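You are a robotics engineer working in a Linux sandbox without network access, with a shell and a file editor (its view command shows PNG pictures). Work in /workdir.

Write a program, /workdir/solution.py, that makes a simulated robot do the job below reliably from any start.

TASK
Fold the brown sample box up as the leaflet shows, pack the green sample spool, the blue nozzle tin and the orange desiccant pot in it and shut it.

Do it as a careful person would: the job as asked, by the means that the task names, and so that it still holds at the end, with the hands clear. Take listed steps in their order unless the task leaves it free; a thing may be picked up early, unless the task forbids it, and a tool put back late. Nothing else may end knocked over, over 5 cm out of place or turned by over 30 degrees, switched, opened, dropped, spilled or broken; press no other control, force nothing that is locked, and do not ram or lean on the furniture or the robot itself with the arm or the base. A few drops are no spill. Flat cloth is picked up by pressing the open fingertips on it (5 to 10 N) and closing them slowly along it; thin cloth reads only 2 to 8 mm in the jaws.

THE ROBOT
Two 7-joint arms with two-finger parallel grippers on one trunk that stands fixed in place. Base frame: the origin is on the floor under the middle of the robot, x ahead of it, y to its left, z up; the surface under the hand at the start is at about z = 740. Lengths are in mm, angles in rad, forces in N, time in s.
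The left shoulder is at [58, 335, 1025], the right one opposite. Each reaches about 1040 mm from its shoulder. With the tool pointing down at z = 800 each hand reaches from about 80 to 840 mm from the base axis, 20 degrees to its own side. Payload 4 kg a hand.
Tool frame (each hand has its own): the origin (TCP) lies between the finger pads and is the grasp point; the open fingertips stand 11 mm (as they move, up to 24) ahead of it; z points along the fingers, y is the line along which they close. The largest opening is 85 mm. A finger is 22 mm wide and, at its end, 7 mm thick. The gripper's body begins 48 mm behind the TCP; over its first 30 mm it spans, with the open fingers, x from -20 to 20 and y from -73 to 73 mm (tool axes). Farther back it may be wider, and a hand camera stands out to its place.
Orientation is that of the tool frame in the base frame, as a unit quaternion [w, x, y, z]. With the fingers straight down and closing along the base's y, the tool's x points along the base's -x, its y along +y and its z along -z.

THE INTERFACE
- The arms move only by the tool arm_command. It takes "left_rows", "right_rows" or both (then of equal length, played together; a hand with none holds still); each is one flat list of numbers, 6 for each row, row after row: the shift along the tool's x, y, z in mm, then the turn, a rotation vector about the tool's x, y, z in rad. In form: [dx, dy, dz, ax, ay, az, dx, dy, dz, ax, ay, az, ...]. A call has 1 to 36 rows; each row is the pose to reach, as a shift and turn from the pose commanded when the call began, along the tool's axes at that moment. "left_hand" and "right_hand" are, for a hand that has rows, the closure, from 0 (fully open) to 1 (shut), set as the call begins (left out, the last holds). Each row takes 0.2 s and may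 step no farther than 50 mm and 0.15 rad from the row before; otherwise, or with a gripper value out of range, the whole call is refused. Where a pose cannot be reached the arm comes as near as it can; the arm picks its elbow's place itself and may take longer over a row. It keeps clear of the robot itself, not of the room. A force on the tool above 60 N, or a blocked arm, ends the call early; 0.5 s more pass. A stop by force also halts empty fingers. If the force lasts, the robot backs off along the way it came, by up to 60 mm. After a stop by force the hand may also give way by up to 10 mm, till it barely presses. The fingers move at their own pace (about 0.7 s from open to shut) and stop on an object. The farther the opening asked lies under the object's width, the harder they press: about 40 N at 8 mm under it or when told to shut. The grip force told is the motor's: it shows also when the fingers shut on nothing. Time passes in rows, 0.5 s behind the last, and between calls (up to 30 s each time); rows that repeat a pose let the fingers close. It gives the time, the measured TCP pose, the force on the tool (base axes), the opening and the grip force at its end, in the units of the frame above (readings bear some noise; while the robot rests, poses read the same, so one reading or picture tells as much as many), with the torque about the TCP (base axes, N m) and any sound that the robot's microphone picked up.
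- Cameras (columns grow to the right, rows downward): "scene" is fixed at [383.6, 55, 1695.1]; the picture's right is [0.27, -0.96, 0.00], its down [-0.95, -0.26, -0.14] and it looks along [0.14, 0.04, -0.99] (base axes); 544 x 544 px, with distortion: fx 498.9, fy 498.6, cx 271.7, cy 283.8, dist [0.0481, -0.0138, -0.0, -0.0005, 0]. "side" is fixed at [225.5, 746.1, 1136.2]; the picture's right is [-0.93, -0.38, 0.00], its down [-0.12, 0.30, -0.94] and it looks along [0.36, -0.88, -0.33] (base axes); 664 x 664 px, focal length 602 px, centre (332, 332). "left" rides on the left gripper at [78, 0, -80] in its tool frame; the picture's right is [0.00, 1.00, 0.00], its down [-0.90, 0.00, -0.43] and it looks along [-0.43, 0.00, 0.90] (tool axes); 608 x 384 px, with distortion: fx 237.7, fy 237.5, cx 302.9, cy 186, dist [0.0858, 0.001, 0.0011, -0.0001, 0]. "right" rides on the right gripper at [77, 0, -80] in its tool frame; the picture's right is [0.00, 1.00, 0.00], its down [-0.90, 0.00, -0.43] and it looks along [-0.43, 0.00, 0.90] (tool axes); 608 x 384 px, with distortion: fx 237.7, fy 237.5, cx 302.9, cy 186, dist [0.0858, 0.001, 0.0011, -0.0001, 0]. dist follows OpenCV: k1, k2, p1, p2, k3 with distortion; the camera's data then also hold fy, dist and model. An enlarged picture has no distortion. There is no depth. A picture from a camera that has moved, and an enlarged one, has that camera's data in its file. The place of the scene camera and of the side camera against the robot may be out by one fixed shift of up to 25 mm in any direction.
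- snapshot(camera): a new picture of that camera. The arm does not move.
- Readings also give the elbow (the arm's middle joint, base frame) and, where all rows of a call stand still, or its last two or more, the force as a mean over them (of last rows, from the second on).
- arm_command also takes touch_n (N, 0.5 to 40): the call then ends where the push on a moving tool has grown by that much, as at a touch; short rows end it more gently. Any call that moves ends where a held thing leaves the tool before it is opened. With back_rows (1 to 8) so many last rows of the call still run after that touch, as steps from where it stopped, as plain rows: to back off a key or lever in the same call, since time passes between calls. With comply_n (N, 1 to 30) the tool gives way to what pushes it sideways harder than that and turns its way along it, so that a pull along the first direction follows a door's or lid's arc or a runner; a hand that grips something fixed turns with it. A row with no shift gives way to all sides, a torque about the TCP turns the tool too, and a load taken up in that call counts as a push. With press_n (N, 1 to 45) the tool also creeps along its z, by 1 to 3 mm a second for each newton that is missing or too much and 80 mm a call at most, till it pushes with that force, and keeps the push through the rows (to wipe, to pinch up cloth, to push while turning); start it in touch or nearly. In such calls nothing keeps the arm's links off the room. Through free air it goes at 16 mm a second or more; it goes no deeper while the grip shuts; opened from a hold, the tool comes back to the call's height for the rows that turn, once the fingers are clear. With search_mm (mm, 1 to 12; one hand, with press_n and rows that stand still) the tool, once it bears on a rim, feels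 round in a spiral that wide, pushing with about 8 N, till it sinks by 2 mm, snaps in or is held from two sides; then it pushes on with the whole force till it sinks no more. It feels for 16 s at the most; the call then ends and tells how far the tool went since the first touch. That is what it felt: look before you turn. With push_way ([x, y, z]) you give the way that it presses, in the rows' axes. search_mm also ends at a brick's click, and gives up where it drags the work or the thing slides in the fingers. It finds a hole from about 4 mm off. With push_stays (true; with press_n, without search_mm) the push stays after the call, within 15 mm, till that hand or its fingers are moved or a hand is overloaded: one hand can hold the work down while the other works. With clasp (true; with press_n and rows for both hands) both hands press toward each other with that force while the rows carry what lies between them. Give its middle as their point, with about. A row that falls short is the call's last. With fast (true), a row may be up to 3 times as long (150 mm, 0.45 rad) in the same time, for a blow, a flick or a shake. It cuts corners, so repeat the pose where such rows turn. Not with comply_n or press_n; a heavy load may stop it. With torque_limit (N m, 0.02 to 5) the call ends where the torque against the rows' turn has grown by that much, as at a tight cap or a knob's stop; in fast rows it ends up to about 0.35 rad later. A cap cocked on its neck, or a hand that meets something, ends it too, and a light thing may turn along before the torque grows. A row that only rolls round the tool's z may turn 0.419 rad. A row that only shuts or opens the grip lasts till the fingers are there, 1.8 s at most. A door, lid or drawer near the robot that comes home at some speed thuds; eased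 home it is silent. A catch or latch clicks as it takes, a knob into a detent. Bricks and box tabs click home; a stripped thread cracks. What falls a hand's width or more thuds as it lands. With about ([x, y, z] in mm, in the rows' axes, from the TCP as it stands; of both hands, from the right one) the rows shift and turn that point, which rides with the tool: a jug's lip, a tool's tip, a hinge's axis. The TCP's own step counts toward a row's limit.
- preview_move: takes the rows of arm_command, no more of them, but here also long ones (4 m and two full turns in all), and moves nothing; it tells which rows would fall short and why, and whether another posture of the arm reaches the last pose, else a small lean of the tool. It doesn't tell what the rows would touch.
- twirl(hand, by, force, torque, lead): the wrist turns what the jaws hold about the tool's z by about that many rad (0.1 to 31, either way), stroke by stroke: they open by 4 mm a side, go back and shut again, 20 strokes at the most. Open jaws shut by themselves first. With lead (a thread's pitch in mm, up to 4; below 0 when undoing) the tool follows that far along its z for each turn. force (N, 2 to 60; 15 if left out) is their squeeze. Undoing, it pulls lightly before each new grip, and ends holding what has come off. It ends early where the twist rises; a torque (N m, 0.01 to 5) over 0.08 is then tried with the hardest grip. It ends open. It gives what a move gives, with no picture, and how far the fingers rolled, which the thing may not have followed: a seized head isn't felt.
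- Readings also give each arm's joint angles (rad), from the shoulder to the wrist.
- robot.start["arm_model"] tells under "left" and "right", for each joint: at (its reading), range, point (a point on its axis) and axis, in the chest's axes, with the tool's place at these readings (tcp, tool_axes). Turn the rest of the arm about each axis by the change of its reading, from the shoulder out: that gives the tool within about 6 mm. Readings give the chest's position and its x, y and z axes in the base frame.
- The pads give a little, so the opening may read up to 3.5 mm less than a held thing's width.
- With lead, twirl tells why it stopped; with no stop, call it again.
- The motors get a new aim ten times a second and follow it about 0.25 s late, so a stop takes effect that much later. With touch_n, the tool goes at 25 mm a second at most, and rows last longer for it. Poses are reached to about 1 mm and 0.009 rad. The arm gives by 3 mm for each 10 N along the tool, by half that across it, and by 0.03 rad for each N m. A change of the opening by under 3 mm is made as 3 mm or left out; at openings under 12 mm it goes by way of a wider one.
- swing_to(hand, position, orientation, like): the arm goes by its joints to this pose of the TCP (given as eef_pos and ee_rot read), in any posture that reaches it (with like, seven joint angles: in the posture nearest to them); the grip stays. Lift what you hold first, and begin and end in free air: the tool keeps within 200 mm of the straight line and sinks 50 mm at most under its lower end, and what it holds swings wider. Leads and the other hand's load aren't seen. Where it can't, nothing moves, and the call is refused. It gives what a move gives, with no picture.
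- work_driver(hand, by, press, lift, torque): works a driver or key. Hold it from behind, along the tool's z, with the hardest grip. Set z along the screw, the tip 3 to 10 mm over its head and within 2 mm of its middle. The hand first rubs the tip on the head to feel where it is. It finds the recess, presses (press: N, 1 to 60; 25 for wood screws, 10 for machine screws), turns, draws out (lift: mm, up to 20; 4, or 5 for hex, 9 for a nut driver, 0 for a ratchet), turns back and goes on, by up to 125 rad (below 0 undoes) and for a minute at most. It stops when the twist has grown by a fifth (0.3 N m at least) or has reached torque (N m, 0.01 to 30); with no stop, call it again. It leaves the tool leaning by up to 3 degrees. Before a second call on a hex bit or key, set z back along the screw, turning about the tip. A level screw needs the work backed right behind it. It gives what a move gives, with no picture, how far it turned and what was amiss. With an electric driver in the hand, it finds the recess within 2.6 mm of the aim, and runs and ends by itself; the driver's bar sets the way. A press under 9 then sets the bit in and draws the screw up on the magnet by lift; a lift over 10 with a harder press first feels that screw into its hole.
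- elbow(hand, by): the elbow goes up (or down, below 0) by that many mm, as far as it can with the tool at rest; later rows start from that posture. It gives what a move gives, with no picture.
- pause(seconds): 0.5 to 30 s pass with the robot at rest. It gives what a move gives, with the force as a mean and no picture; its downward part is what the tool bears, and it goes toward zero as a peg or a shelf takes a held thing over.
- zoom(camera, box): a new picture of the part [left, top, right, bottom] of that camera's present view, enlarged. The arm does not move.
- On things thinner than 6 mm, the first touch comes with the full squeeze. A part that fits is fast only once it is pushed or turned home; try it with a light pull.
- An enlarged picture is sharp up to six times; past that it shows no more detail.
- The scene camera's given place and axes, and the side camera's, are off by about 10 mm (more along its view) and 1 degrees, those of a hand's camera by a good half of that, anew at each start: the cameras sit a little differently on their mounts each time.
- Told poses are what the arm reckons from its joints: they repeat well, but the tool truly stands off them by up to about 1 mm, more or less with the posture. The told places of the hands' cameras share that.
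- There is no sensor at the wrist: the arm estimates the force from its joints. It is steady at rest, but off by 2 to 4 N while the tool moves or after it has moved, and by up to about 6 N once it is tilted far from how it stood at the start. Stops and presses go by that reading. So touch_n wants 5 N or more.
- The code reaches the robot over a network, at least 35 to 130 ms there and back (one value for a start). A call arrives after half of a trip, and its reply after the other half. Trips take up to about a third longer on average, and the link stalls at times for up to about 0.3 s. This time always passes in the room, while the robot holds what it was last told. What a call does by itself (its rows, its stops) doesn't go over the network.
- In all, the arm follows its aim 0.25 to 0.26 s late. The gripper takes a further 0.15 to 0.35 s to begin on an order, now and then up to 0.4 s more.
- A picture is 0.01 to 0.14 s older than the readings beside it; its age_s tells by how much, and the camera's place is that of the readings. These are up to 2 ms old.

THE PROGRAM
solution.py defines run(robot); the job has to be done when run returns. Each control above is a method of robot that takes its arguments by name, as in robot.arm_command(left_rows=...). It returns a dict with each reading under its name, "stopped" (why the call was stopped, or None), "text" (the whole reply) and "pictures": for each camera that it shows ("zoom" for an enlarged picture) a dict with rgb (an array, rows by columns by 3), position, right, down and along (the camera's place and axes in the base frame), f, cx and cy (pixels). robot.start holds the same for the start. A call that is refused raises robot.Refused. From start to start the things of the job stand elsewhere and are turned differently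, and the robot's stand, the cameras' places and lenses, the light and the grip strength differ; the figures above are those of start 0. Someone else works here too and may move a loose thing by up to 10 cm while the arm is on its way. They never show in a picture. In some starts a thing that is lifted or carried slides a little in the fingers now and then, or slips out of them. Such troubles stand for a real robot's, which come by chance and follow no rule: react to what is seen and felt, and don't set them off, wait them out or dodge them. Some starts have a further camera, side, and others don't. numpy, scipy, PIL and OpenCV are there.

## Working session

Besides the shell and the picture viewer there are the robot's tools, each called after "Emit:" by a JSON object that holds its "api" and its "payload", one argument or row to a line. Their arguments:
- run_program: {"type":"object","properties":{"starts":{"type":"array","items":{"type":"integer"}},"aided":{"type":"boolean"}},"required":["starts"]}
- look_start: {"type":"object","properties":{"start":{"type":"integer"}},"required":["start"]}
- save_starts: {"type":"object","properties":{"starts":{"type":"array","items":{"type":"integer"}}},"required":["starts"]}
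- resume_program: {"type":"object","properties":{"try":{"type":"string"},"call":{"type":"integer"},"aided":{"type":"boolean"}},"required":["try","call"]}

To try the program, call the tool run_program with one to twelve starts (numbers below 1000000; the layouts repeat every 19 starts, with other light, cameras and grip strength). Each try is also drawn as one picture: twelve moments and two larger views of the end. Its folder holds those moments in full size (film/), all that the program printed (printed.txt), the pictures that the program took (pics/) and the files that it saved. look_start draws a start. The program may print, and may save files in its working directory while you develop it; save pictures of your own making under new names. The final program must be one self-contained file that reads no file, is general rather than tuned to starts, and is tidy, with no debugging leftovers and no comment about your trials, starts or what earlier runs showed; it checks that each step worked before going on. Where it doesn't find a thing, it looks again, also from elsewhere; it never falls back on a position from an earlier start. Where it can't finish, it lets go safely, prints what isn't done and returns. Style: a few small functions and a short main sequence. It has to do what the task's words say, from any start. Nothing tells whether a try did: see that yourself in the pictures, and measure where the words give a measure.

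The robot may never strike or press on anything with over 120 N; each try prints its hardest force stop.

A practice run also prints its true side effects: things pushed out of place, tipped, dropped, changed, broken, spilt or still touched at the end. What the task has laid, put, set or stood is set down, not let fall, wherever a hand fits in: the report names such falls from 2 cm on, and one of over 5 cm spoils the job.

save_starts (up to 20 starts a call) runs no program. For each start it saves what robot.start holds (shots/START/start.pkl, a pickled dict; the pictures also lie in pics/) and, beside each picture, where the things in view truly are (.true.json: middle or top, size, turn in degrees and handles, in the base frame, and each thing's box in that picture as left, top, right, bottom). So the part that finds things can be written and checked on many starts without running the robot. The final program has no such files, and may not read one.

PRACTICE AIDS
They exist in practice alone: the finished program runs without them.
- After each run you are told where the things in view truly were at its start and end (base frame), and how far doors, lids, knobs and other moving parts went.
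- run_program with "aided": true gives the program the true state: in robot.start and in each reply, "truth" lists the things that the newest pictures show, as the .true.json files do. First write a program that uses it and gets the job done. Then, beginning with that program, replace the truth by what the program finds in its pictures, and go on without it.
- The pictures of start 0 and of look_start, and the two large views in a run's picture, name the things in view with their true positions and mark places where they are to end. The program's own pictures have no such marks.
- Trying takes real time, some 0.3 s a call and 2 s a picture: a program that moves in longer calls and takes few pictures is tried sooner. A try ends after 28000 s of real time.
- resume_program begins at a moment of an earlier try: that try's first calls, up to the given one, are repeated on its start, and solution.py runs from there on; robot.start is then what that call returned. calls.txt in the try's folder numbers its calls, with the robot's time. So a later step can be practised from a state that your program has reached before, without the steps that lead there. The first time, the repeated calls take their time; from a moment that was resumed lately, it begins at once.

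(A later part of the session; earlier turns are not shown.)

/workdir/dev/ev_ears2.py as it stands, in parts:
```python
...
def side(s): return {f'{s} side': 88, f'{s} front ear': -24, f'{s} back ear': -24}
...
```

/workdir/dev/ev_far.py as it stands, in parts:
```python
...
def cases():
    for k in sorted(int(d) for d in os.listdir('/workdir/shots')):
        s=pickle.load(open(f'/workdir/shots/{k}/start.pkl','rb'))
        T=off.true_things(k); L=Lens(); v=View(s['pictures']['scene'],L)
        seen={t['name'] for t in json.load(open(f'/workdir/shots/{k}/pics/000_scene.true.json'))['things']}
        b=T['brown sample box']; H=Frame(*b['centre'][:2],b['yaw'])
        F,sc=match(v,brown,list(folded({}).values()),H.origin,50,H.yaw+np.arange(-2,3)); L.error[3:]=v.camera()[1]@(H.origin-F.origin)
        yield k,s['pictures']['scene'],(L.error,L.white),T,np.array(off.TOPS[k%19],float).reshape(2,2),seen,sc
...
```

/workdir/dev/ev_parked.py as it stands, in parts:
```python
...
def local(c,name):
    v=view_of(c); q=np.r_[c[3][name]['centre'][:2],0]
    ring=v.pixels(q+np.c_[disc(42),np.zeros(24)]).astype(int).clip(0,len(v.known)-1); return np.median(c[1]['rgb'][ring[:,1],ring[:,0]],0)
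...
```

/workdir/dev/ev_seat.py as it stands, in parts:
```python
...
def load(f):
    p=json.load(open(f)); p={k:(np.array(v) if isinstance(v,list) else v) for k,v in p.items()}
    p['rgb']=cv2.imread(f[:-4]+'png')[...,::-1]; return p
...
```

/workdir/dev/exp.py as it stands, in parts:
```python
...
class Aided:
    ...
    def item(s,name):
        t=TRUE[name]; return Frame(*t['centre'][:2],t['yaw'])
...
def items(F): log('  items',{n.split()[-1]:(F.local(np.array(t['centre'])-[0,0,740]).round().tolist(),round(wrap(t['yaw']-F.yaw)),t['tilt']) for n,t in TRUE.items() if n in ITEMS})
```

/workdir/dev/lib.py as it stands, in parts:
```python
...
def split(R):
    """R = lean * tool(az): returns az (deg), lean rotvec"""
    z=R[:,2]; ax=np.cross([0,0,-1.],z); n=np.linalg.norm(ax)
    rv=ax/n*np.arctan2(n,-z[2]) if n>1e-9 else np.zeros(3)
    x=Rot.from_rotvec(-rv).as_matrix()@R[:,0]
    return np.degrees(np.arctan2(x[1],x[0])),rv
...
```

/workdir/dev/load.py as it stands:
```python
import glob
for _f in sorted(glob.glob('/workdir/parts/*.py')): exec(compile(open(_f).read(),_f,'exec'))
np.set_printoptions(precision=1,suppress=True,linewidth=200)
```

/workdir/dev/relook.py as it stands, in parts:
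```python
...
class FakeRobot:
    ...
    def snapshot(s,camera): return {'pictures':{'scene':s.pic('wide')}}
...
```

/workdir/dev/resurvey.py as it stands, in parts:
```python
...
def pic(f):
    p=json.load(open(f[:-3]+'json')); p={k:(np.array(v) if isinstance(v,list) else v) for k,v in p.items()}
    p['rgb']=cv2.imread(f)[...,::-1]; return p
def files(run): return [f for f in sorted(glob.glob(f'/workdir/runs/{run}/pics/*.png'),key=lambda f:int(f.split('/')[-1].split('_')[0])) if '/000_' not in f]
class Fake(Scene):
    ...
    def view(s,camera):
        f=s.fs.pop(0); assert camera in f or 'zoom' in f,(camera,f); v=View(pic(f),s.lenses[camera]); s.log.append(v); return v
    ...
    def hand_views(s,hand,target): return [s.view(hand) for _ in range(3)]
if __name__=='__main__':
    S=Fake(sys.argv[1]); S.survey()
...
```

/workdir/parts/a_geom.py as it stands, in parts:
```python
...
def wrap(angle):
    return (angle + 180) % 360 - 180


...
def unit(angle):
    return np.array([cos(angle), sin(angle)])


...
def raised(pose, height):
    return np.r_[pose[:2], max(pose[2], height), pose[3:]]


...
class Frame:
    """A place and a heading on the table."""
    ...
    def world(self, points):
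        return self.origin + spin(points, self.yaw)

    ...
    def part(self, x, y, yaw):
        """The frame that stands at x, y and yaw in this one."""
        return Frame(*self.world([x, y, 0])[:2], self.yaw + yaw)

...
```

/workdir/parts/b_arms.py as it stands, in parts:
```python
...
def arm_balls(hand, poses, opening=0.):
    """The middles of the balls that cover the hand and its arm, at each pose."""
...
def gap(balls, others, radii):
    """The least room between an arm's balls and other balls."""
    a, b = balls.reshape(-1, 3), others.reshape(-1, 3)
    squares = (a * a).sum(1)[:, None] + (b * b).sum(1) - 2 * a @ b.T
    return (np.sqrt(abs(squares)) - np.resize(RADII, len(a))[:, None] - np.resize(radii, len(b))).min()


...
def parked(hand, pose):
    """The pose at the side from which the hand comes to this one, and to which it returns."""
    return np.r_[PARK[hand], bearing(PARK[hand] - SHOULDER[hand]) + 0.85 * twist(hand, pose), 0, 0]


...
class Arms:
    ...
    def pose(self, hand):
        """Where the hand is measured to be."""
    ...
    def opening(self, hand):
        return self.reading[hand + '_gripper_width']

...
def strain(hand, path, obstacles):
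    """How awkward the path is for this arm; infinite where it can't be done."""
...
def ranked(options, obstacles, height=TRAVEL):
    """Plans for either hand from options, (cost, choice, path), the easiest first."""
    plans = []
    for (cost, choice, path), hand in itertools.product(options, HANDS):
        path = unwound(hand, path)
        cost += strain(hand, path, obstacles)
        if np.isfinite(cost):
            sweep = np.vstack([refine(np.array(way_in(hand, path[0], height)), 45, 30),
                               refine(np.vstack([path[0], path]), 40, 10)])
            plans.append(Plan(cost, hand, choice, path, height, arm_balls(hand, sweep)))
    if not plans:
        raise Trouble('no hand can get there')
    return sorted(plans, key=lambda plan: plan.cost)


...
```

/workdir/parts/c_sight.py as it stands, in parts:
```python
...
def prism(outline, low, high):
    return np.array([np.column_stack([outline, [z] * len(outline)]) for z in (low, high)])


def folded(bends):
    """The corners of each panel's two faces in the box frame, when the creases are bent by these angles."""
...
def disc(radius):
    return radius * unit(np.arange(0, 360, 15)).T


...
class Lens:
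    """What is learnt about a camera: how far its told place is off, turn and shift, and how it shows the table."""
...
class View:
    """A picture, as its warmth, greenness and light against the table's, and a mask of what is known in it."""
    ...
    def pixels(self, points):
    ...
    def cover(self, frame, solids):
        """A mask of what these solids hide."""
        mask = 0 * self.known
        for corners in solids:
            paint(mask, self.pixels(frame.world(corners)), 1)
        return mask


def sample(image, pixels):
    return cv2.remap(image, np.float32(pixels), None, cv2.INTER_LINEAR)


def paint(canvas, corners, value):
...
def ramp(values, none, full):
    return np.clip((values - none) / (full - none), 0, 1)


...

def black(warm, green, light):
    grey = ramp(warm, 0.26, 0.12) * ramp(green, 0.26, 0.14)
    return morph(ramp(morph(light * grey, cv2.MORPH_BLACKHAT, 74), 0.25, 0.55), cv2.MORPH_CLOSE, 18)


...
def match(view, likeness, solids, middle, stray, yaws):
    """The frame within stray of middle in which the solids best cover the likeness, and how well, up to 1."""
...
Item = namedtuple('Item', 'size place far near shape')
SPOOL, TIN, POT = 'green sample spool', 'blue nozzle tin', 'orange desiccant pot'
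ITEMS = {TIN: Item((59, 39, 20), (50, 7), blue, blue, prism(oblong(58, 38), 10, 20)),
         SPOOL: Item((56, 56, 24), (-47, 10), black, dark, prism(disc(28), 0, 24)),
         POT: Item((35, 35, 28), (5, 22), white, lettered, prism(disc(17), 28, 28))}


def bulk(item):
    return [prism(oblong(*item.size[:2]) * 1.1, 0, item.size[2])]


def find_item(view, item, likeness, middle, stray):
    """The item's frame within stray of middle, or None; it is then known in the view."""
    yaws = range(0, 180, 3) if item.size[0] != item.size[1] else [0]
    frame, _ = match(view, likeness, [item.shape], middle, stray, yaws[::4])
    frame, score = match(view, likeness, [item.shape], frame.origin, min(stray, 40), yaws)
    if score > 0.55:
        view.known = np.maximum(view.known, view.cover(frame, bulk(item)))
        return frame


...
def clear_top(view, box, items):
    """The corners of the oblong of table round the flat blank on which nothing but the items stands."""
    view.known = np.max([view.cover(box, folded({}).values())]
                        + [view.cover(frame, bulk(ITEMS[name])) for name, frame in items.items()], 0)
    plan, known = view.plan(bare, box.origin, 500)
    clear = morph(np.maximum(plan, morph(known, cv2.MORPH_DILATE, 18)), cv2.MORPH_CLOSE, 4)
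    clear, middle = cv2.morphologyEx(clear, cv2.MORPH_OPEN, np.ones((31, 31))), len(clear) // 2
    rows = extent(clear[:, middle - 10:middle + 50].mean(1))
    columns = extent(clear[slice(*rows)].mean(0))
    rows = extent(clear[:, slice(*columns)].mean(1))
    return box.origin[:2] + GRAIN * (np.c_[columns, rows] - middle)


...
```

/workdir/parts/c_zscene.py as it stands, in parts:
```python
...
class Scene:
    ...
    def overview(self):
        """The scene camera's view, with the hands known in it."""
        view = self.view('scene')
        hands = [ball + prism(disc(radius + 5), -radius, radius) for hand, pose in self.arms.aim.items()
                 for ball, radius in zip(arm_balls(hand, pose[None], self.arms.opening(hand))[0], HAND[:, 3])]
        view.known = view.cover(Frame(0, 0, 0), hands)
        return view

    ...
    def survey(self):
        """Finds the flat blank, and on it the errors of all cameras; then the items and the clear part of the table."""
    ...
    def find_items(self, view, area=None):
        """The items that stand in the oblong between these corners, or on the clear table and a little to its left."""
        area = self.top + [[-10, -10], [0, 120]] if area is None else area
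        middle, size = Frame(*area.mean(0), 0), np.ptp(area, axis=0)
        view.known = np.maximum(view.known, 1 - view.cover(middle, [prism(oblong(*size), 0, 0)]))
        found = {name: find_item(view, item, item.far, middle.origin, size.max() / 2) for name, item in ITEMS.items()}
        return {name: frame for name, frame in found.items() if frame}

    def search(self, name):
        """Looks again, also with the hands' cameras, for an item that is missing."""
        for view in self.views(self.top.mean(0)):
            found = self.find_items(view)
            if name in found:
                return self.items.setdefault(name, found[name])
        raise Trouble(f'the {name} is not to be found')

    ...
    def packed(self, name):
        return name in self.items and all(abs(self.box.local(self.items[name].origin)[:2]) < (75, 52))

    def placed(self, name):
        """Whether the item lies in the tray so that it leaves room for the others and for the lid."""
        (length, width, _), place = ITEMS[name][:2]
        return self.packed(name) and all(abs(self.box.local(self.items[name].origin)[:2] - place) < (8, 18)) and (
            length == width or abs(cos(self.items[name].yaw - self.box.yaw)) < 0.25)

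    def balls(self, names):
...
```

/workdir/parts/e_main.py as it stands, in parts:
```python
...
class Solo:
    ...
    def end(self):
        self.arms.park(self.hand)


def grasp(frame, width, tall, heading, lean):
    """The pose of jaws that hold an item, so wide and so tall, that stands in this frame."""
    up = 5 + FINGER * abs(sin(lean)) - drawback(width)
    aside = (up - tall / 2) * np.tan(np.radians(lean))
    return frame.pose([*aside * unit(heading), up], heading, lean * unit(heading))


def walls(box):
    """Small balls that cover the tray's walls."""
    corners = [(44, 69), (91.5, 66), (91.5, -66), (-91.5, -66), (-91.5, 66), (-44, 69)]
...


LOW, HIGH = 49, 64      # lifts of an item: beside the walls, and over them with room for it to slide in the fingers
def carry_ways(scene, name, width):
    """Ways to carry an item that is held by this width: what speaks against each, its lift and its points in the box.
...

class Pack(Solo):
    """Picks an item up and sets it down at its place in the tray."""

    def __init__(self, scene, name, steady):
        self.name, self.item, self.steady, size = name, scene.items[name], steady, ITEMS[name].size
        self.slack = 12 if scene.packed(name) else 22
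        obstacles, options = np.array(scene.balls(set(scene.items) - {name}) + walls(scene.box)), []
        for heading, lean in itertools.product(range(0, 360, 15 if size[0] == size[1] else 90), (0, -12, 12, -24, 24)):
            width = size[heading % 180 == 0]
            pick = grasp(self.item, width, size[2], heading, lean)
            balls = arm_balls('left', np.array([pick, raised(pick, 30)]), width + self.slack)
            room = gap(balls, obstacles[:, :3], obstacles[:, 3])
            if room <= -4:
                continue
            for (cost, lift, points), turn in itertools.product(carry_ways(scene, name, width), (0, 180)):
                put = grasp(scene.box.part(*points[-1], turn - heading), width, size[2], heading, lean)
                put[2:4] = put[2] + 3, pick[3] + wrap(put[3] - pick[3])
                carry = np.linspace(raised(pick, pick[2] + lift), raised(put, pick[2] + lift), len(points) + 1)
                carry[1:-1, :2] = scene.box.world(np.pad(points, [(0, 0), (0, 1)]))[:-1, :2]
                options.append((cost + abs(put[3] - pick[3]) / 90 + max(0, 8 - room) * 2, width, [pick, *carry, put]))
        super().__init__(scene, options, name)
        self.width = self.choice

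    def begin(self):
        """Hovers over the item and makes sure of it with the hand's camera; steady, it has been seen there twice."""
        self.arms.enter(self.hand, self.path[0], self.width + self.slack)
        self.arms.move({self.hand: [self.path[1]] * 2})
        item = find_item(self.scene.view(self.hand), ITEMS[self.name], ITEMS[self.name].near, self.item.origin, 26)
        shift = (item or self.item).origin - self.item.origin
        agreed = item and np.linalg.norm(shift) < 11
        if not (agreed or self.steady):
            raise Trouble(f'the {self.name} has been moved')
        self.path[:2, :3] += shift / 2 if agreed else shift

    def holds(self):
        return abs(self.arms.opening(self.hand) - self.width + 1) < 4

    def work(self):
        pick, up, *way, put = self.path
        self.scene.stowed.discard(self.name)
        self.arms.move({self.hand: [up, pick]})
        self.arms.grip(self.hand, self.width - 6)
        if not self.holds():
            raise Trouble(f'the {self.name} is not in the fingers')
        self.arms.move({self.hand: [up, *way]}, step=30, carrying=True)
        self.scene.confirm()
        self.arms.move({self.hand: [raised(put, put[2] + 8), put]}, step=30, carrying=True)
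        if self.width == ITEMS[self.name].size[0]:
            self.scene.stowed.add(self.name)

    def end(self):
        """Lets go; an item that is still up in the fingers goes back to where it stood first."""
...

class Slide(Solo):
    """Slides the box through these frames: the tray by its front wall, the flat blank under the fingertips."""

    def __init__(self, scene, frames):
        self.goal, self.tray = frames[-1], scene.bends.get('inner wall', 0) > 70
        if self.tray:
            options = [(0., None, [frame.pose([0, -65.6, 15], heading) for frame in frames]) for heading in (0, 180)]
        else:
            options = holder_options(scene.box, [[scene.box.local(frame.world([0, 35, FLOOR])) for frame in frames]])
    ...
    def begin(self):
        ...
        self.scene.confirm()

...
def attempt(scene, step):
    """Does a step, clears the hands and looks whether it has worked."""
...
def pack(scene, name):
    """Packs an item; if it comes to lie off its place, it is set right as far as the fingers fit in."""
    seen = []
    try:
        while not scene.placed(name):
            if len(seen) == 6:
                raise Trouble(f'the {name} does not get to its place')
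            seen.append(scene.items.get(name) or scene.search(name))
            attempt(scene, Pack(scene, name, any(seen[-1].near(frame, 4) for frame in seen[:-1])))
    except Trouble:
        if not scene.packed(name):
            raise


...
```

Emit:
{"api": "resume_program", "payload": {
  "try": "137_start107",
  "call": 219,
  "aided": true
}}

```text
start 107: the program ran to its end; ended at 420 s after 3 calls; force stops 1, the hardest at 60 N; side effects: none; picture: runs/138_start107/film.png
truly, at the start (base frame, mm): brown sample box middle [520.0, 80.0, 741.0], turned -94.0 degrees; green sample spool middle [473.0, 338.0, 752.0], turned -23.0 degrees; brown sample box inside top [521.0, 80.0, 743.0], turned -94.0 degrees; blue nozzle tin middle [523.0, -150.0, 750.0], turned -20.0 degrees; orange desiccant pot middle [645.0, -144.0, 754.0], turned -12.0 degrees; brown sample box right side middle [511.0, -32.0, 741.0], turned to 0.0 degrees (shut 90.0, open 0.0); brown sample box right back ear middle [600.0, -38.0, 741.0], turned to 0.0 degrees (shut 90.0, open 0.0); brown sample box right front ear middle [420.0, -25.0, 741.0], turned to -0.0 degrees (shut 90.0, open 0.0); brown sample box right lid wing middle [688.0, -35.0, 741.0], turned to 0.0 degrees (shut 90.0, open 0.0); brown sample box back wall middle [609.0, 73.0, 741.0], turned to -0.0 degrees (shut 90.0, open 0.0); brown sample box left front ear middle [437.0, 198.0, 741.0], turned to -0.0 degrees (shut 90.0, open 0.0); brown sample box front wall middle [430.0, 86.0, 741.0], turned to -0.0 degrees (shut 90.0, open 0.0); brown sample box left side middle [528.0, 192.0, 741.0], turned to 0.0 degrees (shut 90.0, open 0.0); brown sample box wall top middle [406.0, 88.0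, 741.0], turned to -0.0 degrees (shut 90.0, open 0.0); brown sample box lid middle [693.0, 67.0, 741.0], turned to -0.0 degrees (shut 90.0, open 0.0); brown sample box inner wall middle [383.0, 90.0, 741.0], turned to -0.0 degrees (shut 90.0, open 0.0)
truly, at the end (base frame, mm): brown sample box middle [516.0, 80.0, 742.0], turned -95.0 degrees; green sample spool middle [529.0, 125.0, 755.0], turned -28.0 degrees; brown sample box inside top [518.0, 80.0, 743.0], turned -95.0 degrees; blue nozzle tin middle [518.0, 29.0, 753.0], turned -5.0 degrees; orange desiccant pot middle [643.0, -145.0, 757.0], turned 90.0 degrees; brown sample box right lid wing middle [684.0, -37.0, 741.0], turned to -0.0 degrees (shut 90.0, open 0.0); brown sample box right back ear middle [577.0, 7.0, 762.0], turned to 87.5 degrees (shut 90.0, open 0.0); brown sample box right side middle [508.0, -11.0, 762.0], turned to 89.8 degrees (shut 90.0, open 0.0); brown sample box lid middle [690.0, 65.0, 741.0], turned to 0.0 degrees (shut 90.0, open 0.0); brown sample box back wall middle [606.0, 73.0, 741.0], turned to -0.0 degrees (shut 90.0, open 0.0); brown sample box lid flap middle [770.0, 59.0, 742.0], turned to -0.0 degrees (shut 90.0, open 0.0); brown sample box right front ear middle [445.0, 20.0, 762.0], turned to 89.5 degrees (shut 90.0, open 0.0); brown sample box left back ear middle [589.0, 143.0, 762.0], turned to 85.3 degrees (shut 90.0, open 0.0); brown sample box inner wall middle [454.0, 86.0, 762.0], turned to 85.2 degrees (shut 90.0, open 0.0); brown sample box wall top middle [450.0, 86.0, 782.0], turned to 93.8 degrees (shut 90.0, open 0.0); brown sample box front wall middle [447.0, 86.0, 762.0], turned to 89.3 degrees (shut 90.0, open 0.0)
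truly, parts that move: brown sample box right side turns from 90 (shut) to 0 (open) degrees: 0 at the start, 0 to 151.5 on the way, 89.8 at the end; brown sample box right back ear turns from 90 (shut) to 0 (open) degrees: 0 at the start, -48.2 to 151.1 on the way, 87.5 at the end; brown sample box right front ear turns from 90 (shut) to 0 (open) degrees: -0 at the start, -48.3 to 144.4 on the way, 89.5 at the end; brown sample box right lid wing turns from 90 (shut) to 0 (open) degrees: 0 at the start, 0 to 0 on the way, -0 at the end; brown sample box back wall turns from 90 (shut) to 0 (open) degrees: -0 at the start, -0.4 to 0.3 on the way, -0 at the end; brown sample box left front ear turns from 90 (shut) to 0 (open) degrees: -0 at the start, -57.7 to 142.2 on the way, 89.5 at the end; brown sample box front wall turns from 90 (shut) to 0 (open) degrees: -0 at the start, -0.1 to 90.8 on the way, 89.3 at the end; brown sample box left side turns from 90 (shut) to 0 (open) degrees: 0 at the start, 0 to 154.2 on the way, 89.9 at the end
{'right_eef_pos': [642.2, -148.5, 770.2], 'right_ee_rot': [0.073, -0.703, 0.704, 0.073], 'right_contact_force': [-1.4, -0.4, 0.0], 'right_torque': [0.01, -0.28, 0.01], 'right_gripper_width': 57.1, 'right_gripper_force': 0.0} None
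{'name': 'orange desiccant pot', 'centre': [629.0, -146.0, 757.0], 'size': [35.0, 35.0, 28.0], 'yaw': 89.0, 'tilt': 88, 'foot_top_z': [737.0, 778.0]}
{} None
{'name': 'orange desiccant pot', 'centre': [629.0, -146.0, 757.0], 'size': [35.0, 35.0, 28.0], 'yaw': 89.0, 'tilt': 88, 'foot_top_z': [737.0, 778.0]}
{'right_eef_pos': [642.3, -148.5, 770.2], 'right_ee_rot': [0.073, -0.703, 0.704, 0.073], 'right_contact_force': [-1.4, -0.5, 0.0], 'right_mean force': [-1.38, -0.42, 0.01], 'right_torque': [0.02, -0.29, 0.02], 'right_gripper_width': 29.2, 'right_gripper_force': 0.1} None
{'name': 'orange desiccant pot', 'centre': [643.0, -145.0, 757.0], 'size': [35.0, 35.0, 28.0], 'yaw': 90.0, 'tilt': 88, 'foot_top_z': [737.0, 778.0]}
.01]
right_torque: [0.02, -0.29, 0.02]
right_gripper_width: 29.2
right_gripper_force: 0.1
right_joint angles: [0.229, 0.962, 0.065, 1.267, -0.33, 0.901, -1.562]
right_elbow: [397.1, -257.0, 1265.1]
right joints allow a turn about the tool's z of: [1.745, -5.411]
chest position: [-0.0, -0.1, 1024.7]
chest axes: [[1.0, 0.0, 0.0], [0.0, 1.0, 0.0], [0.0, 0.0, 1.0]]
stops so far: 1, the hardest at 60 N
{} None
{'name': 'orange desiccant pot', 'centre': [643.0, -145.0, 757.0], 'size': [35.0, 35.0, 28.0], 'yaw': 90.0, 'tilt': 88, 'foot_top_z': [737.0, 778.0]}
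```

```bash
cd /workdir && cat > solution.py <<'P'
import numpy as np
from scipy.spatial.transform import Rotation as R
def run(robot):
    def show(r):
        print(r.get('clock'),*[r.get('right_'+k) for k in ('eef_pos','ee_rot','gripper_width','joint angles','elbow')], r.get('stopped'))
        for t in r.get('truth',[]):
            if 'pot' in str(t.get('name')): print('   ',t['centre'],t.get('tilt'))
    r=robot.pause(seconds=0.5); show(r); show(robot.snapshot(camera='right'))
    A=R.from_quat(np.roll(r['right_ee_rot'],-1)).as_matrix()
    for d in ([0,-2,0],[0,0,-24.5],[0,0,-24.5]):
        show(robot.arm_command(right_rows=[*(np.array(d)@A),0,0,0])); show(robot.snapshot(camera='right'))
P
```

```text
(no output)
```

Emit:
{"api": "resume_program", "payload": {
  "try": "137_start107",
  "call": 218,
  "aided": true
}}

```text
start 107: the program ran to its end; ended at 421 s after 8 calls; force stops 1, the hardest at 60 N; side effects: none; picture: runs/139_start107/film.png
truly, at the start (base frame, mm): brown sample box middle [520.0, 80.0, 741.0], turned -94.0 degrees; green sample spool middle [473.0, 338.0, 752.0], turned -23.0 degrees; brown sample box inside top [521.0, 80.0, 743.0], turned -94.0 degrees; blue nozzle tin middle [523.0, -150.0, 750.0], turned -20.0 degrees; orange desiccant pot middle [645.0, -144.0, 754.0], turned -12.0 degrees; brown sample box right side middle [511.0, -32.0, 741.0], turned to 0.0 degrees (shut 90.0, open 0.0); brown sample box right back ear middle [600.0, -38.0, 741.0], turned to 0.0 degrees (shut 90.0, open 0.0); brown sample box right front ear middle [420.0, -25.0, 741.0], turned to -0.0 degrees (shut 90.0, open 0.0); brown sample box right lid wing middle [688.0, -35.0, 741.0], turned to 0.0 degrees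 (shut 90.0, open 0.0); brown sample box back wall middle [609.0, 73.0, 741.0], turned to -0.0 degrees (shut 90.0, open 0.0); brown sample box left front ear middle [437.0, 198.0, 741.0], turned to -0.0 degrees (shut 90.0, open 0.0); brown sample box front wall middle [430.0, 86.0, 741.0], turned to -0.0 degrees (shut 90.0, open 0.0); brown sample box left side middle [528.0, 192.0, 741.0], turned to 0.0 degrees (shut 90.0, open 0.0); brown sample box wall top middle [406.0, 88.0, 741.0], turned to -0.0 degrees (shut 90.0, open 0.0); brown sample box lid middle [693.0, 67.0, 741.0], turned to -0.0 degrees (shut 90.0, open 0.0); brown sample box inner wall middle [383.0, 90.0, 741.0], turned to -0.0 degrees (shut 90.0, open 0.0)
truly, at the end (base frame, mm): brown sample box middle [516.0, 80.0, 742.0], turned -95.0 degrees; green sample spool middle [529.0, 125.0, 755.0], turned -28.0 degrees; brown sample box inside top [518.0, 80.0, 743.0], turned -95.0 degrees; blue nozzle tin middle [518.0, 29.0, 753.0], turned -5.0 degrees; orange desiccant pot middle [560.0, -175.0, 754.0], turned 1.0 degrees; brown sample box right lid wing middle [684.0, -37.0, 741.0], turned to -0.0 degrees (shut 90.0, open 0.0); brown sample box right back ear middle [577.0, 7.0, 762.0], turned to 87.5 degrees (shut 90.0, open 0.0); brown sample box right side middle [508.0, -11.0, 762.0], turned to 89.8 degrees (shut 90.0, open 0.0); brown sample box lid middle [690.0, 65.0, 741.0], turned to 0.0 degrees (shut 90.0, open 0.0); brown sample box back wall middle [606.0, 73.0, 741.0], turned to -0.0 degrees (shut 90.0, open 0.0); brown sample box lid flap middle [770.0, 59.0, 742.0], turned to -0.0 degrees (shut 90.0, open 0.0); brown sample box right front ear middle [445.0, 20.0, 762.0],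 turned to 89.5 degrees (shut 90.0, open 0.0); brown sample box left back ear middle [589.0, 143.0, 762.0], turned to 85.3 degrees (shut 90.0, open 0.0); brown sample box inner wall middle [454.0, 86.0, 762.0], turned to 85.2 degrees (shut 90.0, open 0.0); brown sample box wall top middle [450.0, 86.0, 782.0], turned to 93.8 degrees (shut 90.0, open 0.0); brown sample box front wall middle [447.0, 86.0, 762.0], turned to 89.3 degrees (shut 90.0, open 0.0)
truly, parts that move: brown sample box right side turns from 90 (shut) to 0 (open) degrees: 0 at the start, 0 to 151.5 on the way, 89.8 at the end; brown sample box right back ear turns from 90 (shut) to 0 (open) degrees: 0 at the start, -48.2 to 151.1 on the way, 87.5 at the end; brown sample box right front ear turns from 90 (shut) to 0 (open) degrees: -0 at the start, -48.3 to 144.4 on the way, 89.5 at the end; brown sample box right lid wing turns from 90 (shut) to 0 (open) degrees: 0 at the start, 0 to 0 on the way, -0 at the end; brown sample box back wall turns from 90 (shut) to 0 (open) degrees: -0 at the start, -0.4 to 0.3 on the way, -0 at the end; brown sample box left front ear turns from 90 (shut) to 0 (open) degrees: -0 at the start, -57.7 to 142.2 on the way, 89.5 at the end; brown sample box front wall turns from 90 (shut) to 0 (open) degrees: -0 at the start, -0.1 to 90.8 on the way, 89.3 at the end; brown sample box left side turns from 90 (shut) to 0 (open) degrees: 0 at the start, 0 to 154.2 on the way, 89.9 at the end
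417.9 [643.4, -147.0, 820.2] [0.073, -0.703, 0.704, 0.073] 57.1 [0.236, 0.892, 0.073, 1.234, -0.312, 0.998, -1.595] [380.1, -258.9, 1288.1] None
    [645.0, -144.0, 754.0] 0
None None None None None None None
    [645.0, -144.0, 754.0] 0
419.5 [643.2, -148.2, 818.9] [0.073, -0.703, 0.704, 0.073] 57.1 [0.234, 0.894, 0.073, 1.236, -0.312, 0.997, -1.593] [381.0, -258.9, 1288.1] None
    [645.0, -144.0, 754.0] 0
None None None None None None None
    [645.0, -144.0, 754.0] 0
420.3 [643.0, -148.0, 795.0] [0.073, -0.703, 0.704, 0.073] 57.1 [0.232, 0.927, 0.068, 1.251, -0.321, 0.949, -1.578] [389.0, -258.1, 1277.0] None
    [591.0, -163.0, 754.0] 0
None None None None None None None
    [588.0, -164.0, 754.0] 0
421.1 [643.2, -148.0, 770.6] [0.073, -0.703, 0.704, 0.073] 57.1 [0.229, 0.962, 0.065, 1.264, -0.33, 0.902, -1.562] [398.1, -256.8, 1265.0] None
    [560.0, -175.0, 754.0] 0
None None None None None None None
    [560.0, -175.0, 754.0] 0
```

```bash
cd /workdir
cat dev/exp.py | head -40; cat > /tmp/e.py <<'P'
import sys; sys.path.insert(0,'/workdir/dev')
from resurvey import *
F=Fake('137_start107'); F.survey(); F.fs=[f for f in F.fs if int(f.split('/')[-1].split('_')[0])>=251]
v=F.view('scene'); u=v.pixels(np.array([643,-145,17.])).astype(int); print(u)
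np.set_printoptions(linewidth=200)
for c in range(3): print((v.tones[u[1]-10:u[1]+10:2,u[0]-11:u[0]+12:2,c]*100).round().astype(int))
ims=[cv2.resize(v.picture['rgb'][u[1]-25:u[1]+25,u[0]-25:u[0]+25,::-1],(400,400),interpolation=cv2.INTER_CUBIC)]
for n,c in ((255,'left'),(257,'left'),(260,'left'),(263,'right'),(269,'right')):
    F.fs=[f for f in F.fs if int(f.split('/')[-1].split('_')[0])>=n]; v=F.view(c); u=v.pixels(np.array([643,-145,17.])).astype(int)
    im=cv2.getRectSubPix(np.ascontiguousarray(v.picture['rgb'][...,::-1]),(60,60),tuple(map(float,u))); ims.append(cv2.resize(im,(400,400),interpolation=cv2.INTER_CUBIC))
cv2.imwrite('/tmp/a.png',np.vstack([np.hstack(ims[:3]),np.hstack(ims[3:])]))
P
python3 /tmp/e.py
```

```text
from load import *
import pickle
_log=None
def log(*a):
    global _log
    if _log is None: _log=open('log.txt','a')
    print(*a,file=_log,flush=True)
def short(n): return {'lid':'lid','lid flap':'flap','front wall':'fw','wall top':'top','inner wall':'iw','back wall':'bw'}.get(n,''.join(w[0] for w in n.split()).upper())
TRUE={}
def take(rep):
    new={t['name'].replace('brown sample box ',''):t for t in rep.get('truth',[]) or []}
    TRUE.update(new); return new
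def truth(robot,tag='',cam='scene'):
    new=take(robot.snapshot(camera=cam)); b=TRUE['brown sample box']
    log(tag,'BOX',b['centre'],b['yaw'],b['tilt'],' '.join(f"{short(n)}={t['now']:.0f}" for n,t in sorted(new.items()) if abs(t.get('now',0))>0.5))
    return Frame(b['centre'][0],b['centre'][1],b['yaw'])
def resume(robot):
    robot.start=dict(robot.pause(seconds=0.5)); return Arms(robot)
def say(A,F,*hs,tag=''):
    for h in hs: log(f"  {tag} t{A.reading['clock']:.0f} {h[0]} tip",F.local(A.pose(h)[:3]),'give',spin(A.give(h),-F.yaw),'F',spin(A.reading[h+'_contact_force'],-F.yaw),'w',A.opening(h))
_cams={}
def view(robot,p,size=130,cam='side'):
    if cam not in _cams or cam in HANDS: _cams[cam]=robot.snapshot(camera=cam)['pictures'][cam]
    c=_cams[cam]; H,W=c['rgb'].shape[:2]
    d=p+[0,0,740]-c['position']; z=d@c['along']; u=c['cx']+c['f']*(d@c['right'])/z; v=c['cy']+c['f']*(d@c['down'])/z; r=size*c['f']/z
    return take(robot.zoom(camera=cam,box=[int(max(0,u-r)),int(max(0,v-r)),int(min(W,u+r)),int(min(H,v+r))]))
class Aided:
    """Stands in for the vision."""
    def __init__(s,robot): s.robot=robot; take(robot.start); s.look()
    def look(s,tag=''):
        s.box=truth(s.robot,tag); return s.box
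    def item(s,name):
        t=TRUE[name]; return Frame(*t['centre'][:2],t['yaw'])
    def obstacles(s,but=None):
        return np.array([[*t['centre'][:2],t['centre'][2]-740,np.hypot(*t['size'][:2])/2*(0.75 if 'tin' not in n else 1)] for n,t in TRUE.items() if n in ITEMS and n!=but]+[[0,0,-999,1]])

def spy(A):
    """Logs stops and sounds."""
    call=A.call
    def c(control,**k):
[386 275]
[[  1   1   1   2   4   5   5   4   3   2   2   1]
 [  1   4  12  24  33  39  40  38  32  22   8   2]
 [  3  21  69 105 110 109 105 114 120 106  46   7]
 [  5  40 138 143 128 155 117 137 148 150  86  13]
 [  5  39 131 138 122 148 112 132 156 147  93  14]
 [  5  39 132 141 124 148 115 133 155 147  90  15]
 [  4  41 123 124 115 103  96 103 122 126  86  15]
 [  4  26  47  35  27  22  21  22  27  38  39  11]
 [  0   4   6   4   2   0   0   0   1   4   6   4]
 [  0   0   2   2   1   1   1   1   1   1   2   1]]
[[ 0  0  0 -1 -1 -1 -1 -1 -1  0  0 -1]
 [ 0 -1 -2 -4 -5 -6 -6 -5 -4 -4 -2  0]
 [ 0 -4 -7 -4 -5 -6 -6 -4 -2 -3 -5 -1]
 [-1 -6 -2  2 -2 -1 -5 -1  4  4 -7 -2]
 [-1 -6 -2  0 -2 -1 -5 -1  4  3 -7 -3]
 [-1 -8 -3  2 -2 -2 -6 -1  4  2 -8 -3]
 [-1 -7 -4 -3 -4 -9 -8 -7 -3 -1 -7 -4]
 [-2 -5 -7 -5 -4 -4 -3 -4 -5 -5 -6 -3]
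 [-1 -1 -1  0  0  0  0  0 -1 -1 -1  0]
 [-1  0  1  0  0  0  0  0  0  0  0  0]]
[[ -9  -9 -10 -12 -15 -14 -13 -12 -12  -8  -8  -6]
 [-11 -10 -14 -20 -25 -29 -28 -26 -23 -16  -9  -7]
 [-13 -24 -54 -60 -54 -57 -51 -55 -60 -62 -38  -8]
 [-17 -44 -96 -74 -63 -91 -58 -68 -65 -71 -63 -12]
 [-21 -46 -94 -77 -62 -88 -53 -64 -76 -73 -69 -15]
 [-27 -50 -96 -77 -59 -85 -55 -65 -76 -77 -71 -18]
 [-31 -56 -86 -67 -56 -58 -50 -54 -64 -67 -67 -20]
 [-32 -46 -40 -15  -3   3   3   1  -6 -21 -41 -20]
 [-26 -16  -4   6  11  12  11  11   6   0  -6 -15]
 [-21 -13  -3  -6  -9 -13 -11 -10  -9  -8 -12 -14]]
```

View /tmp/a.png

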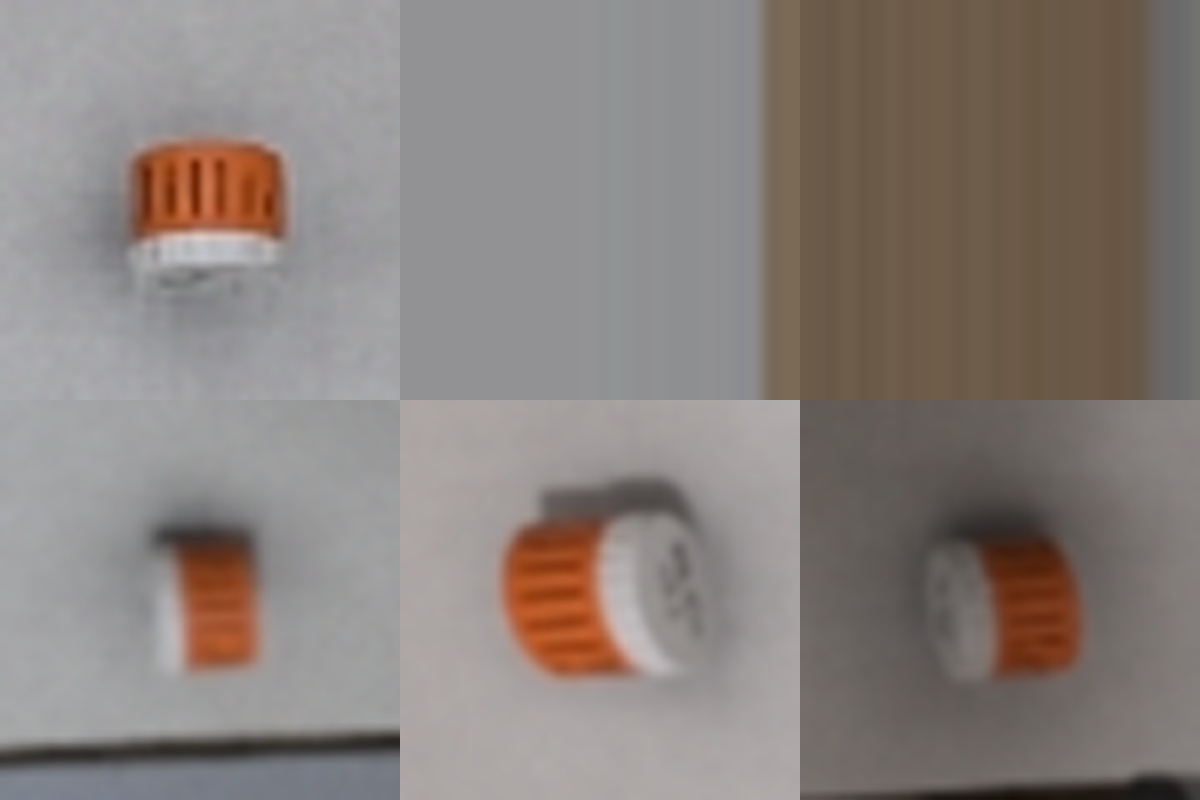

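```bash
cd /workdir && cat > dev/ev_orange.py <<'P'
import sys; sys.path.insert(0,'/workdir/dev')
from resurvey import *
from multiprocessing import Pool
def orange(warm, green, light): return ramp(warm, 0.85, 1.1) * ramp(green, 0.3, 0.15)
BODY=np.roll(prism(disc(17),-10.5,10.5),1,-1)+[0,0,17.5]
def ev(f):
    cv2.setNumThreads(1)
    v=View(pic(f),Lens()); mid=np.array([560,30,0.])
    fr,_=match(v,orange,[BODY],mid,360,range(0,180,30)); fr,s=match(v,orange,[BODY],fr.origin,20,range(0,180,6))
    return round(s,2),f[len('/workdir/runs/'):],fr.origin[:2].round(),fr.yaw
def tone(f):
    T=json.load(open(f)); T=T if isinstance(T,list) else T['things']
    v=View(pic(f.replace('.true.json','.png')),Lens()); out=[]
    for t in T:
        if 'pot' in t['name']:
            l,u,r,b=map(int,t['box']); w=v.tones[max(u,0):b,max(l,0):r].reshape(-1,3)
            if len(w)>200: w=w[np.argsort(w[:,0])[-len(w)//12:]].mean(0); out.append((w.round(2).tolist(),f[15:]))
    return out
if __name__=='__main__':
    R=sum(Pool(8).map(tone,glob.glob('/workdir/shots/*/pics/*side.true.json')),[]); R.sort(); print(len(R),R[:6],R[-2:]); print(np.percentile([r[0] for r in R],[0,5,50,95,100],axis=0))
    fs=[f for r in ('114','115','116','125','133','137') for d in glob.glob(f'/workdir/runs/{r}_*') for f in files(d.split('/')[-1]) if f.endswith('scene.png')]
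    R=sorted(Pool(8).map(ev,fs),key=lambda r:-r[0]); print(len(R)); seen={}
    for r in R: seen.setdefault(r[1].split('/')[0],[]).append(r)
    for k in list(seen)[:14]: print(seen[k][0],[r[0] for r in seen[k][:14]])
P
time python3 dev/ev_orange.py
```

```text
178 [([1.0700000524520874, -0.11999999731779099, -1.1699999570846558], '1072/pics/000_side.true.json'), ([1.0800000429153442, -0.11999999731779099, -1.309999942779541], '1008/pics/000_side.true.json'), ([1.1200000047683716, -0.09000000357627869, -1.2300000190734863], '103/pics/000_side.true.json'), ([1.190000057220459, -0.09000000357627869, -1.0399999618530273], '1110/pics/000_side.true.json'), ([1.190000057220459, -0.07999999821186066, -1.2200000286102295], '1136/pics/000_side.true.json'), ([1.190000057220459, -0.07000000029802322, -1.2400000095367432], '26/pics/000_side.true.json')] [([1.5800000429153442, -0.009999999776482582, -1.440000057220459], '1135/pics/000_side.true.json'), ([1.6100000143051147, 0.029999999329447746, -1.4299999475479126], '1002/pics/000_side.true.json')]
[[ 1.1 -0.1 -1.6]
 [ 1.2 -0.1 -1.4]
 [ 1.4 -0.  -1.2]
 [ 1.5  0.  -1.1]
 [ 1.6  0.  -0.9]]
2233
(0.68, '116_start83/pics/330_scene.png', array([566., -20.]), 168) [0.68, 0.64, 0.62, 0.61, 0.58, 0.57, 0.57, 0.56, 0.55, 0.55, 0.54, 0.54, 0.54, 0.54]
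(0.53, '137_start107/pics/251_scene.png', array([ 628., -132.]), 30) [0.53, 0.53, 0.53, 0.52, 0.52, 0.52, 0.52, 0.52, 0.52, 0.52, 0.52, 0.52, 0.52, 0.52]
(0.06, '116_start84/pics/237_scene.png', array([560.,   8.]), 102) [0.06, 0.0, 0.0, 0.0, 0.0, 0.0, 0.0, 0.0, 0.0, 0.0, 0.0, 0.0, 0.0, 0.0]
(0.05, '125_start92/pics/039_scene.png', array([ 586., -220.]), 60) [0.05, 0.05, 0.04, 0.04, 0.04, 0.03, 0.03, 0.03, 0.03, 0.03, 0.03, 0.03, 0.03, 0.03]
(0.04, '115_start73/pics/003_scene.png', array([ 576., -226.]), 30) [0.04, 0.04, 0.04, 0.03, 0.03, 0.03, 0.03, 0.03, 0.03, 0.03, 0.03, 0.03, 0.03, 0.03]
(0.03, '114_start65/pics/180_scene.png', array([602., -88.]), 132) [0.03, 0.02, 0.02, 0.02, 0.01, 0.01, 0.0, 0.0, 0.0, 0.0, 0.0, 0.0, 0.0, 0.0]
(0.03, '133_start1004/pics/140_scene.png', array([ 584., -192.]), 72) [0.03, 0.03, 0.02, 0.02, 0.02, 0.02, 0.02, 0.02, 0.02, 0.02, 0.02, 0.02, 0.02, 0.01]
(0.03, '137_start96/pics/270_scene.png', array([408., 136.]), 126) [0.03, 0.02, 0.01, 0.01, 0.01, 0.01, 0.0, 0.0, 0.0, 0.0, 0.0, 0.0, 0.0, 0.0]
(0.02, '115_start71/pics/431_scene.png', array([ 464., -102.]), 114) [0.02, 0.0, 0.0, 0.0, 0.0, 0.0, 0.0, 0.0, 0.0, 0.0, 0.0, 0.0, 0.0, 0.0]
(0.02, '115_start72/pics/176_scene.png', array([432.,  86.]), 6) [0.02, 0.01, 0.01, 0.0, 0.0, 0.0, 0.0, 0.0, 0.0, 0.0, 0.0, 0.0, 0.0, 0.0]
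(0.02, '133_start1031/pics/238_scene.png', array([522.,  68.]), 150) [0.02, 0.01, 0.0, 0.0, 0.0, 0.0, 0.0, 0.0, 0.0, 0.0, 0.0, 0.0, 0.0, 0.0]
(0.02, '133_start1128/pics/140_scene.png', array([ 640., -208.]), 12) [0.02, 0.01, 0.01, 0.01, 0.0, 0.0, 0.0, 0.0, 0.0, 0.0, 0.0, 0.0, 0.0, 0.0]
(0.02, '133_start1103/pics/246_scene.png', array([484.,   6.]), 114) [0.02, 0.01, 0.0, 0.0, 0.0, 0.0, 0.0, 0.0, 0.0, 0.0, 0.0, 0.0, 0.0, 0.0]
(0.01, '114_start58/pics/244_scene.png', array([498.,  16.]), 102) [0.01, 0.0, 0.0, 0.0, 0.0, 0.0, 0.0, 0.0, 0.0, 0.0, 0.0, 0.0, 0.0, 0.0]
real	1m24.626s
user	2m23.796s
sys	0m21.160s
```

```bash
cd /workdir && python3 - <<'P'
def sub(p,*pairs):
    s=open(p).read()
    for a,b in pairs:
        assert s.count(a)==1,(p,a,s.count(a)); s=s.replace(a,b)
    open(p,'w').write(s)
sub('parts/c_sight.py',
("""        return mask


def sample""","""        return mask

    def know(self, frame, solids):
        self.known = np.maximum(self.known, self.cover(frame, solids))


def sample"""),
("""def black(warm""",'''def orange(warm, green, light):
    return ramp(warm, 0.75, 0.95) * ramp(green, 0.3, 0.15)


def black(warm'''),
("""white, lettered, prism(disc(17), 28, 28))}
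""",'''white, lettered, prism(disc(17), 28, 28))}
LYING_POT = Item((28, 35, 35), None, orange, orange, np.roll(prism(disc(16), -9.5, 9.5), 1, -1) + [0, 0, 18])


class Lying(Frame):
    """The frame of the pot's body when it lies on its side, with x toward the cap."""
'''),
("""        view.known = np.maximum(view.known, view.cover(frame, bulk(item)))
        return frame
""",'''        view.know(frame, bulk(item))
        return frame


def find_lying_pot(view, middle, stray):
    """The pot's frame if it lies on its side, or None; the cap is at its brighter end."""
    def light(frame):
        return sample(view.tones, view.pixels(frame.world([[(14, y, 33) for y in (-7, 0, 7)]])))[..., 2].sum()

    body = find_item(view, LYING_POT, orange, middle, stray)
    return body and max((Lying(*body.origin[:2], body.yaw + turn) for turn in (0, 180)), key=light)
'''),
("""    view.known = np.max([view.cover(box, folded({}).values())]
                        + [view.cover(frame, bulk(ITEMS[name])) for name, frame in items.items()], 0)
""","""    view.known = view.cover(box, folded({}).values())
    for name, frame in items.items():
        view.know(frame, bulk(ITEMS[name]))
"""))
sub('parts/c_zscene.py',
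("""        view.known = view.cover(Frame(0, 0, 0), hands)
""","""        view.know(Frame(0, 0, 0), hands)
"""),
("""        return {name: frame for name, frame in found.items() if frame}
""","""        found[POT] = found[POT] or find_lying_pot(view, middle.origin, size.max() / 2)
        return {name: frame for name, frame in found.items() if frame}
"""),
("""            found = self.find_items(view)
""","""            for other, frame in self.items.items():
                view.know(frame, bulk(ITEMS[other]))
            found = self.find_items(view)
"""))
s=open('parts/e_main.py').read()
a=s.index('class Pack(Solo):'); b=s.index('    def begin(self):\n        """Hovers')
s=s[:a]+'''class Pack(Solo):
    """Picks an item up and sets it down at its place in the tray."""
    form = None

    def __init__(self, scene, name, steady):
        self.name, self.item, self.steady, self.form = name, scene.items[name], steady, self.form or ITEMS[name]
        self.slack = 12 if scene.packed(name) else 22
        self.around = np.array(scene.balls(set(scene.items) - {name}) + walls(scene.box))
        super().__init__(scene, list(self.options(scene)), name)
        self.width = self.choice

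    def squeeze(self, pose, width):
        """What speaks against having the open hand at this pose; infinite where it doesn't fit in."""
        balls = arm_balls('left', np.array([pose, raised(pose, 30)]), width + self.slack)
        room = gap(balls, self.around[:, :3], self.around[:, 3])
        return max(0, 8 - room) * 2 if room > -4 else np.inf

    def options(self, scene):
        size = self.form.size
        for heading, lean in itertools.product(range(0, 360, 15 if size[0] == size[1] else 90), (0, -12, 12, -24, 24)):
            width = size[heading % 180 == 0]
            pick = grasp(self.item, width, size[2], heading, lean)
            squeeze = self.squeeze(pick, width)
            for (cost, lift, points), turn in itertools.product(carry_ways(scene, self.name, width), (0, 180)):
                put = grasp(scene.box.part(*points[-1], turn - heading), width, size[2], heading, lean)
                put[2:4] = put[2] + 3, pick[3] + wrap(put[3] - pick[3])
                carry = np.linspace(raised(pick, pick[2] + lift), raised(put, pick[2] + lift), len(points) + 1)
                carry[1:-1, :2] = scene.box.world(np.pad(points, [(0, 0), (0, 1)]))[:-1, :2]
                yield cost + abs(put[3] - pick[3]) / 90 + squeeze, width, [pick, *carry, put]

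'''+s[b:]
s=s.replace("find_item(self.scene.view(self.hand), ITEMS[self.name], ITEMS[self.name].near, self.item.origin, 26)","find_item(self.scene.view(self.hand), self.form, self.form.near, self.item.origin, 26)")
s=s.replace("if self.width == ITEMS[self.name].size[0]:","if self.width == self.form.size[0]:")
s=s.replace('''class Slide(Solo):''','''class Stand(Pack):
    """Takes the lying pot across its middle, and tilts it onto its foot on the flat lid, to be taken anew."""
    form = LYING_POT

    def options(self, scene):
        def jaws(frame, height, lean):
            x, z = [7, height] - 9 * unit(90 - lean)
            return frame.pose([x, 0, z], 0, (lean, 0))

        for lean, turn in itertools.product((0, 15, 30), range(0, 360, 30)):
            pick = jaws(self.item, 19, lean)
            put = jaws(scene.box.part(0, 150, turn), 4 + 18 * sin(lean + 60) + 17 * cos(lean + 60), -60)
            put[3] = pick[3] + wrap(put[3] - pick[3])
            cost = self.squeeze(pick, 35) + self.squeeze(put, 35) - lean / 3
            yield cost, 35, [pick, raised(pick, pick[2] + HIGH), raised(put, put[2] + HIGH), put]

    def holds(self):
        return 30 < self.arms.opening(self.hand) < 43


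class Slide(Solo):''')
s=s.replace("""            if len(seen) == 6:""","""            if len(seen) == 8:""")
s=s.replace("""            attempt(scene, Pack(scene, name, any(""","""            kind = Stand if isinstance(seen[-1], Lying) else Pack
            attempt(scene, kind(scene, name, any(""")
open('parts/e_main.py','w').write(s)
sub('parts/c_zscene.py',
("""        (length, width, _), place = ITEMS[name][:2]
        return self.packed(name) and all(abs(self.box.local(self.items[name].origin)[:2] - place) < (8, 18)) and (
            length == width or abs(cos(self.items[name].yaw - self.box.yaw)) < 0.25)
""","""        (length, width, _), place, frame = *ITEMS[name][:2], self.items.get(name)
        if not frame or isinstance(frame, Lying):
            return False
        aligned = length == width or abs(cos(frame.yaw - self.box.yaw)) < 0.25
        return aligned and all(abs(self.box.local(frame.origin)[:2] - place) < (8, 18))
"""))
sub('parts/b_arms.py',("""        cost += strain(hand, path, obstacles)
        if np.isfinite(cost):""","""        if np.isfinite(cost) and np.isfinite(cost := cost + strain(hand, path, obstacles)):"""))
P
python3 --version; cat dev/load.py; sed -n 70,120p dev/tracer.py
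```

```text
Python 3.13.15
import glob
for _f in sorted(glob.glob('/workdir/parts/*.py')): exec(compile(open(_f).read(),_f,'exec'))
np.set_printoptions(precision=1,suppress=True,linewidth=200)
    load.best_pair=bp2
    load.print=lambda *a:log('  !',*a)
def traced(robot):
    install()
    try: load.run(Robot(robot))
    except Exception: log(traceback.format_exc())
def restore(robot,run,n):
    """The scene as it was after look n of that run."""
    install(); d=pickle.load(open(glob.glob(f'/workdir/runs/{run}*/look{n:03d}.pkl')[0],'rb'))['after']
    robot.start=dict(robot.pause(seconds=0.5)); R=Robot(robot); R.n=n+1; A=Arms(R); A.aim=d['aim']; S=Scene(A)
    S.box=Frame(*d['box']); S.bends=d['bends']; S.top=d['top']; S.stowed=d.get('stowed',set()); S.items={n:Frame(*v) for n,v in d['items'].items()}
    for c,(e,w) in d['lenses'].items(): S.lenses[c].error,S.lenses[c].white=e,w
    return S

def spyglass(S,names,point=(0,-66,30),size=120,cam='side'):
    """Logs true bends after every stroke."""
    R=S.arms.robot; stroke=Team.stroke
    def lk(tag=''):
        new=view(R.r,S.box.world(point),size,cam); B=true_bends(); R.n+=1
        log(f'    t{R.clock:.0f}',tag,' '.join(f"{short(n)}={B[n]:.0f}"+('' if n in {NAMES.get(k,k) for k in new} else '?') for n in names if n in B),*[f'{h[0]} {spin(S.arms.give(h),-S.box.yaw)} w{S.arms.opening(h):.1f}/{S.arms.reading[h+"_gripper_force"]:.0f}N' for h in HANDS if S.arms.opening(h)>2 or not getattr(S,'brief',0)])
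    def st(T,*a,**k): stroke(T,*a,**k); lk()
    Team.stroke=st; return lk
```

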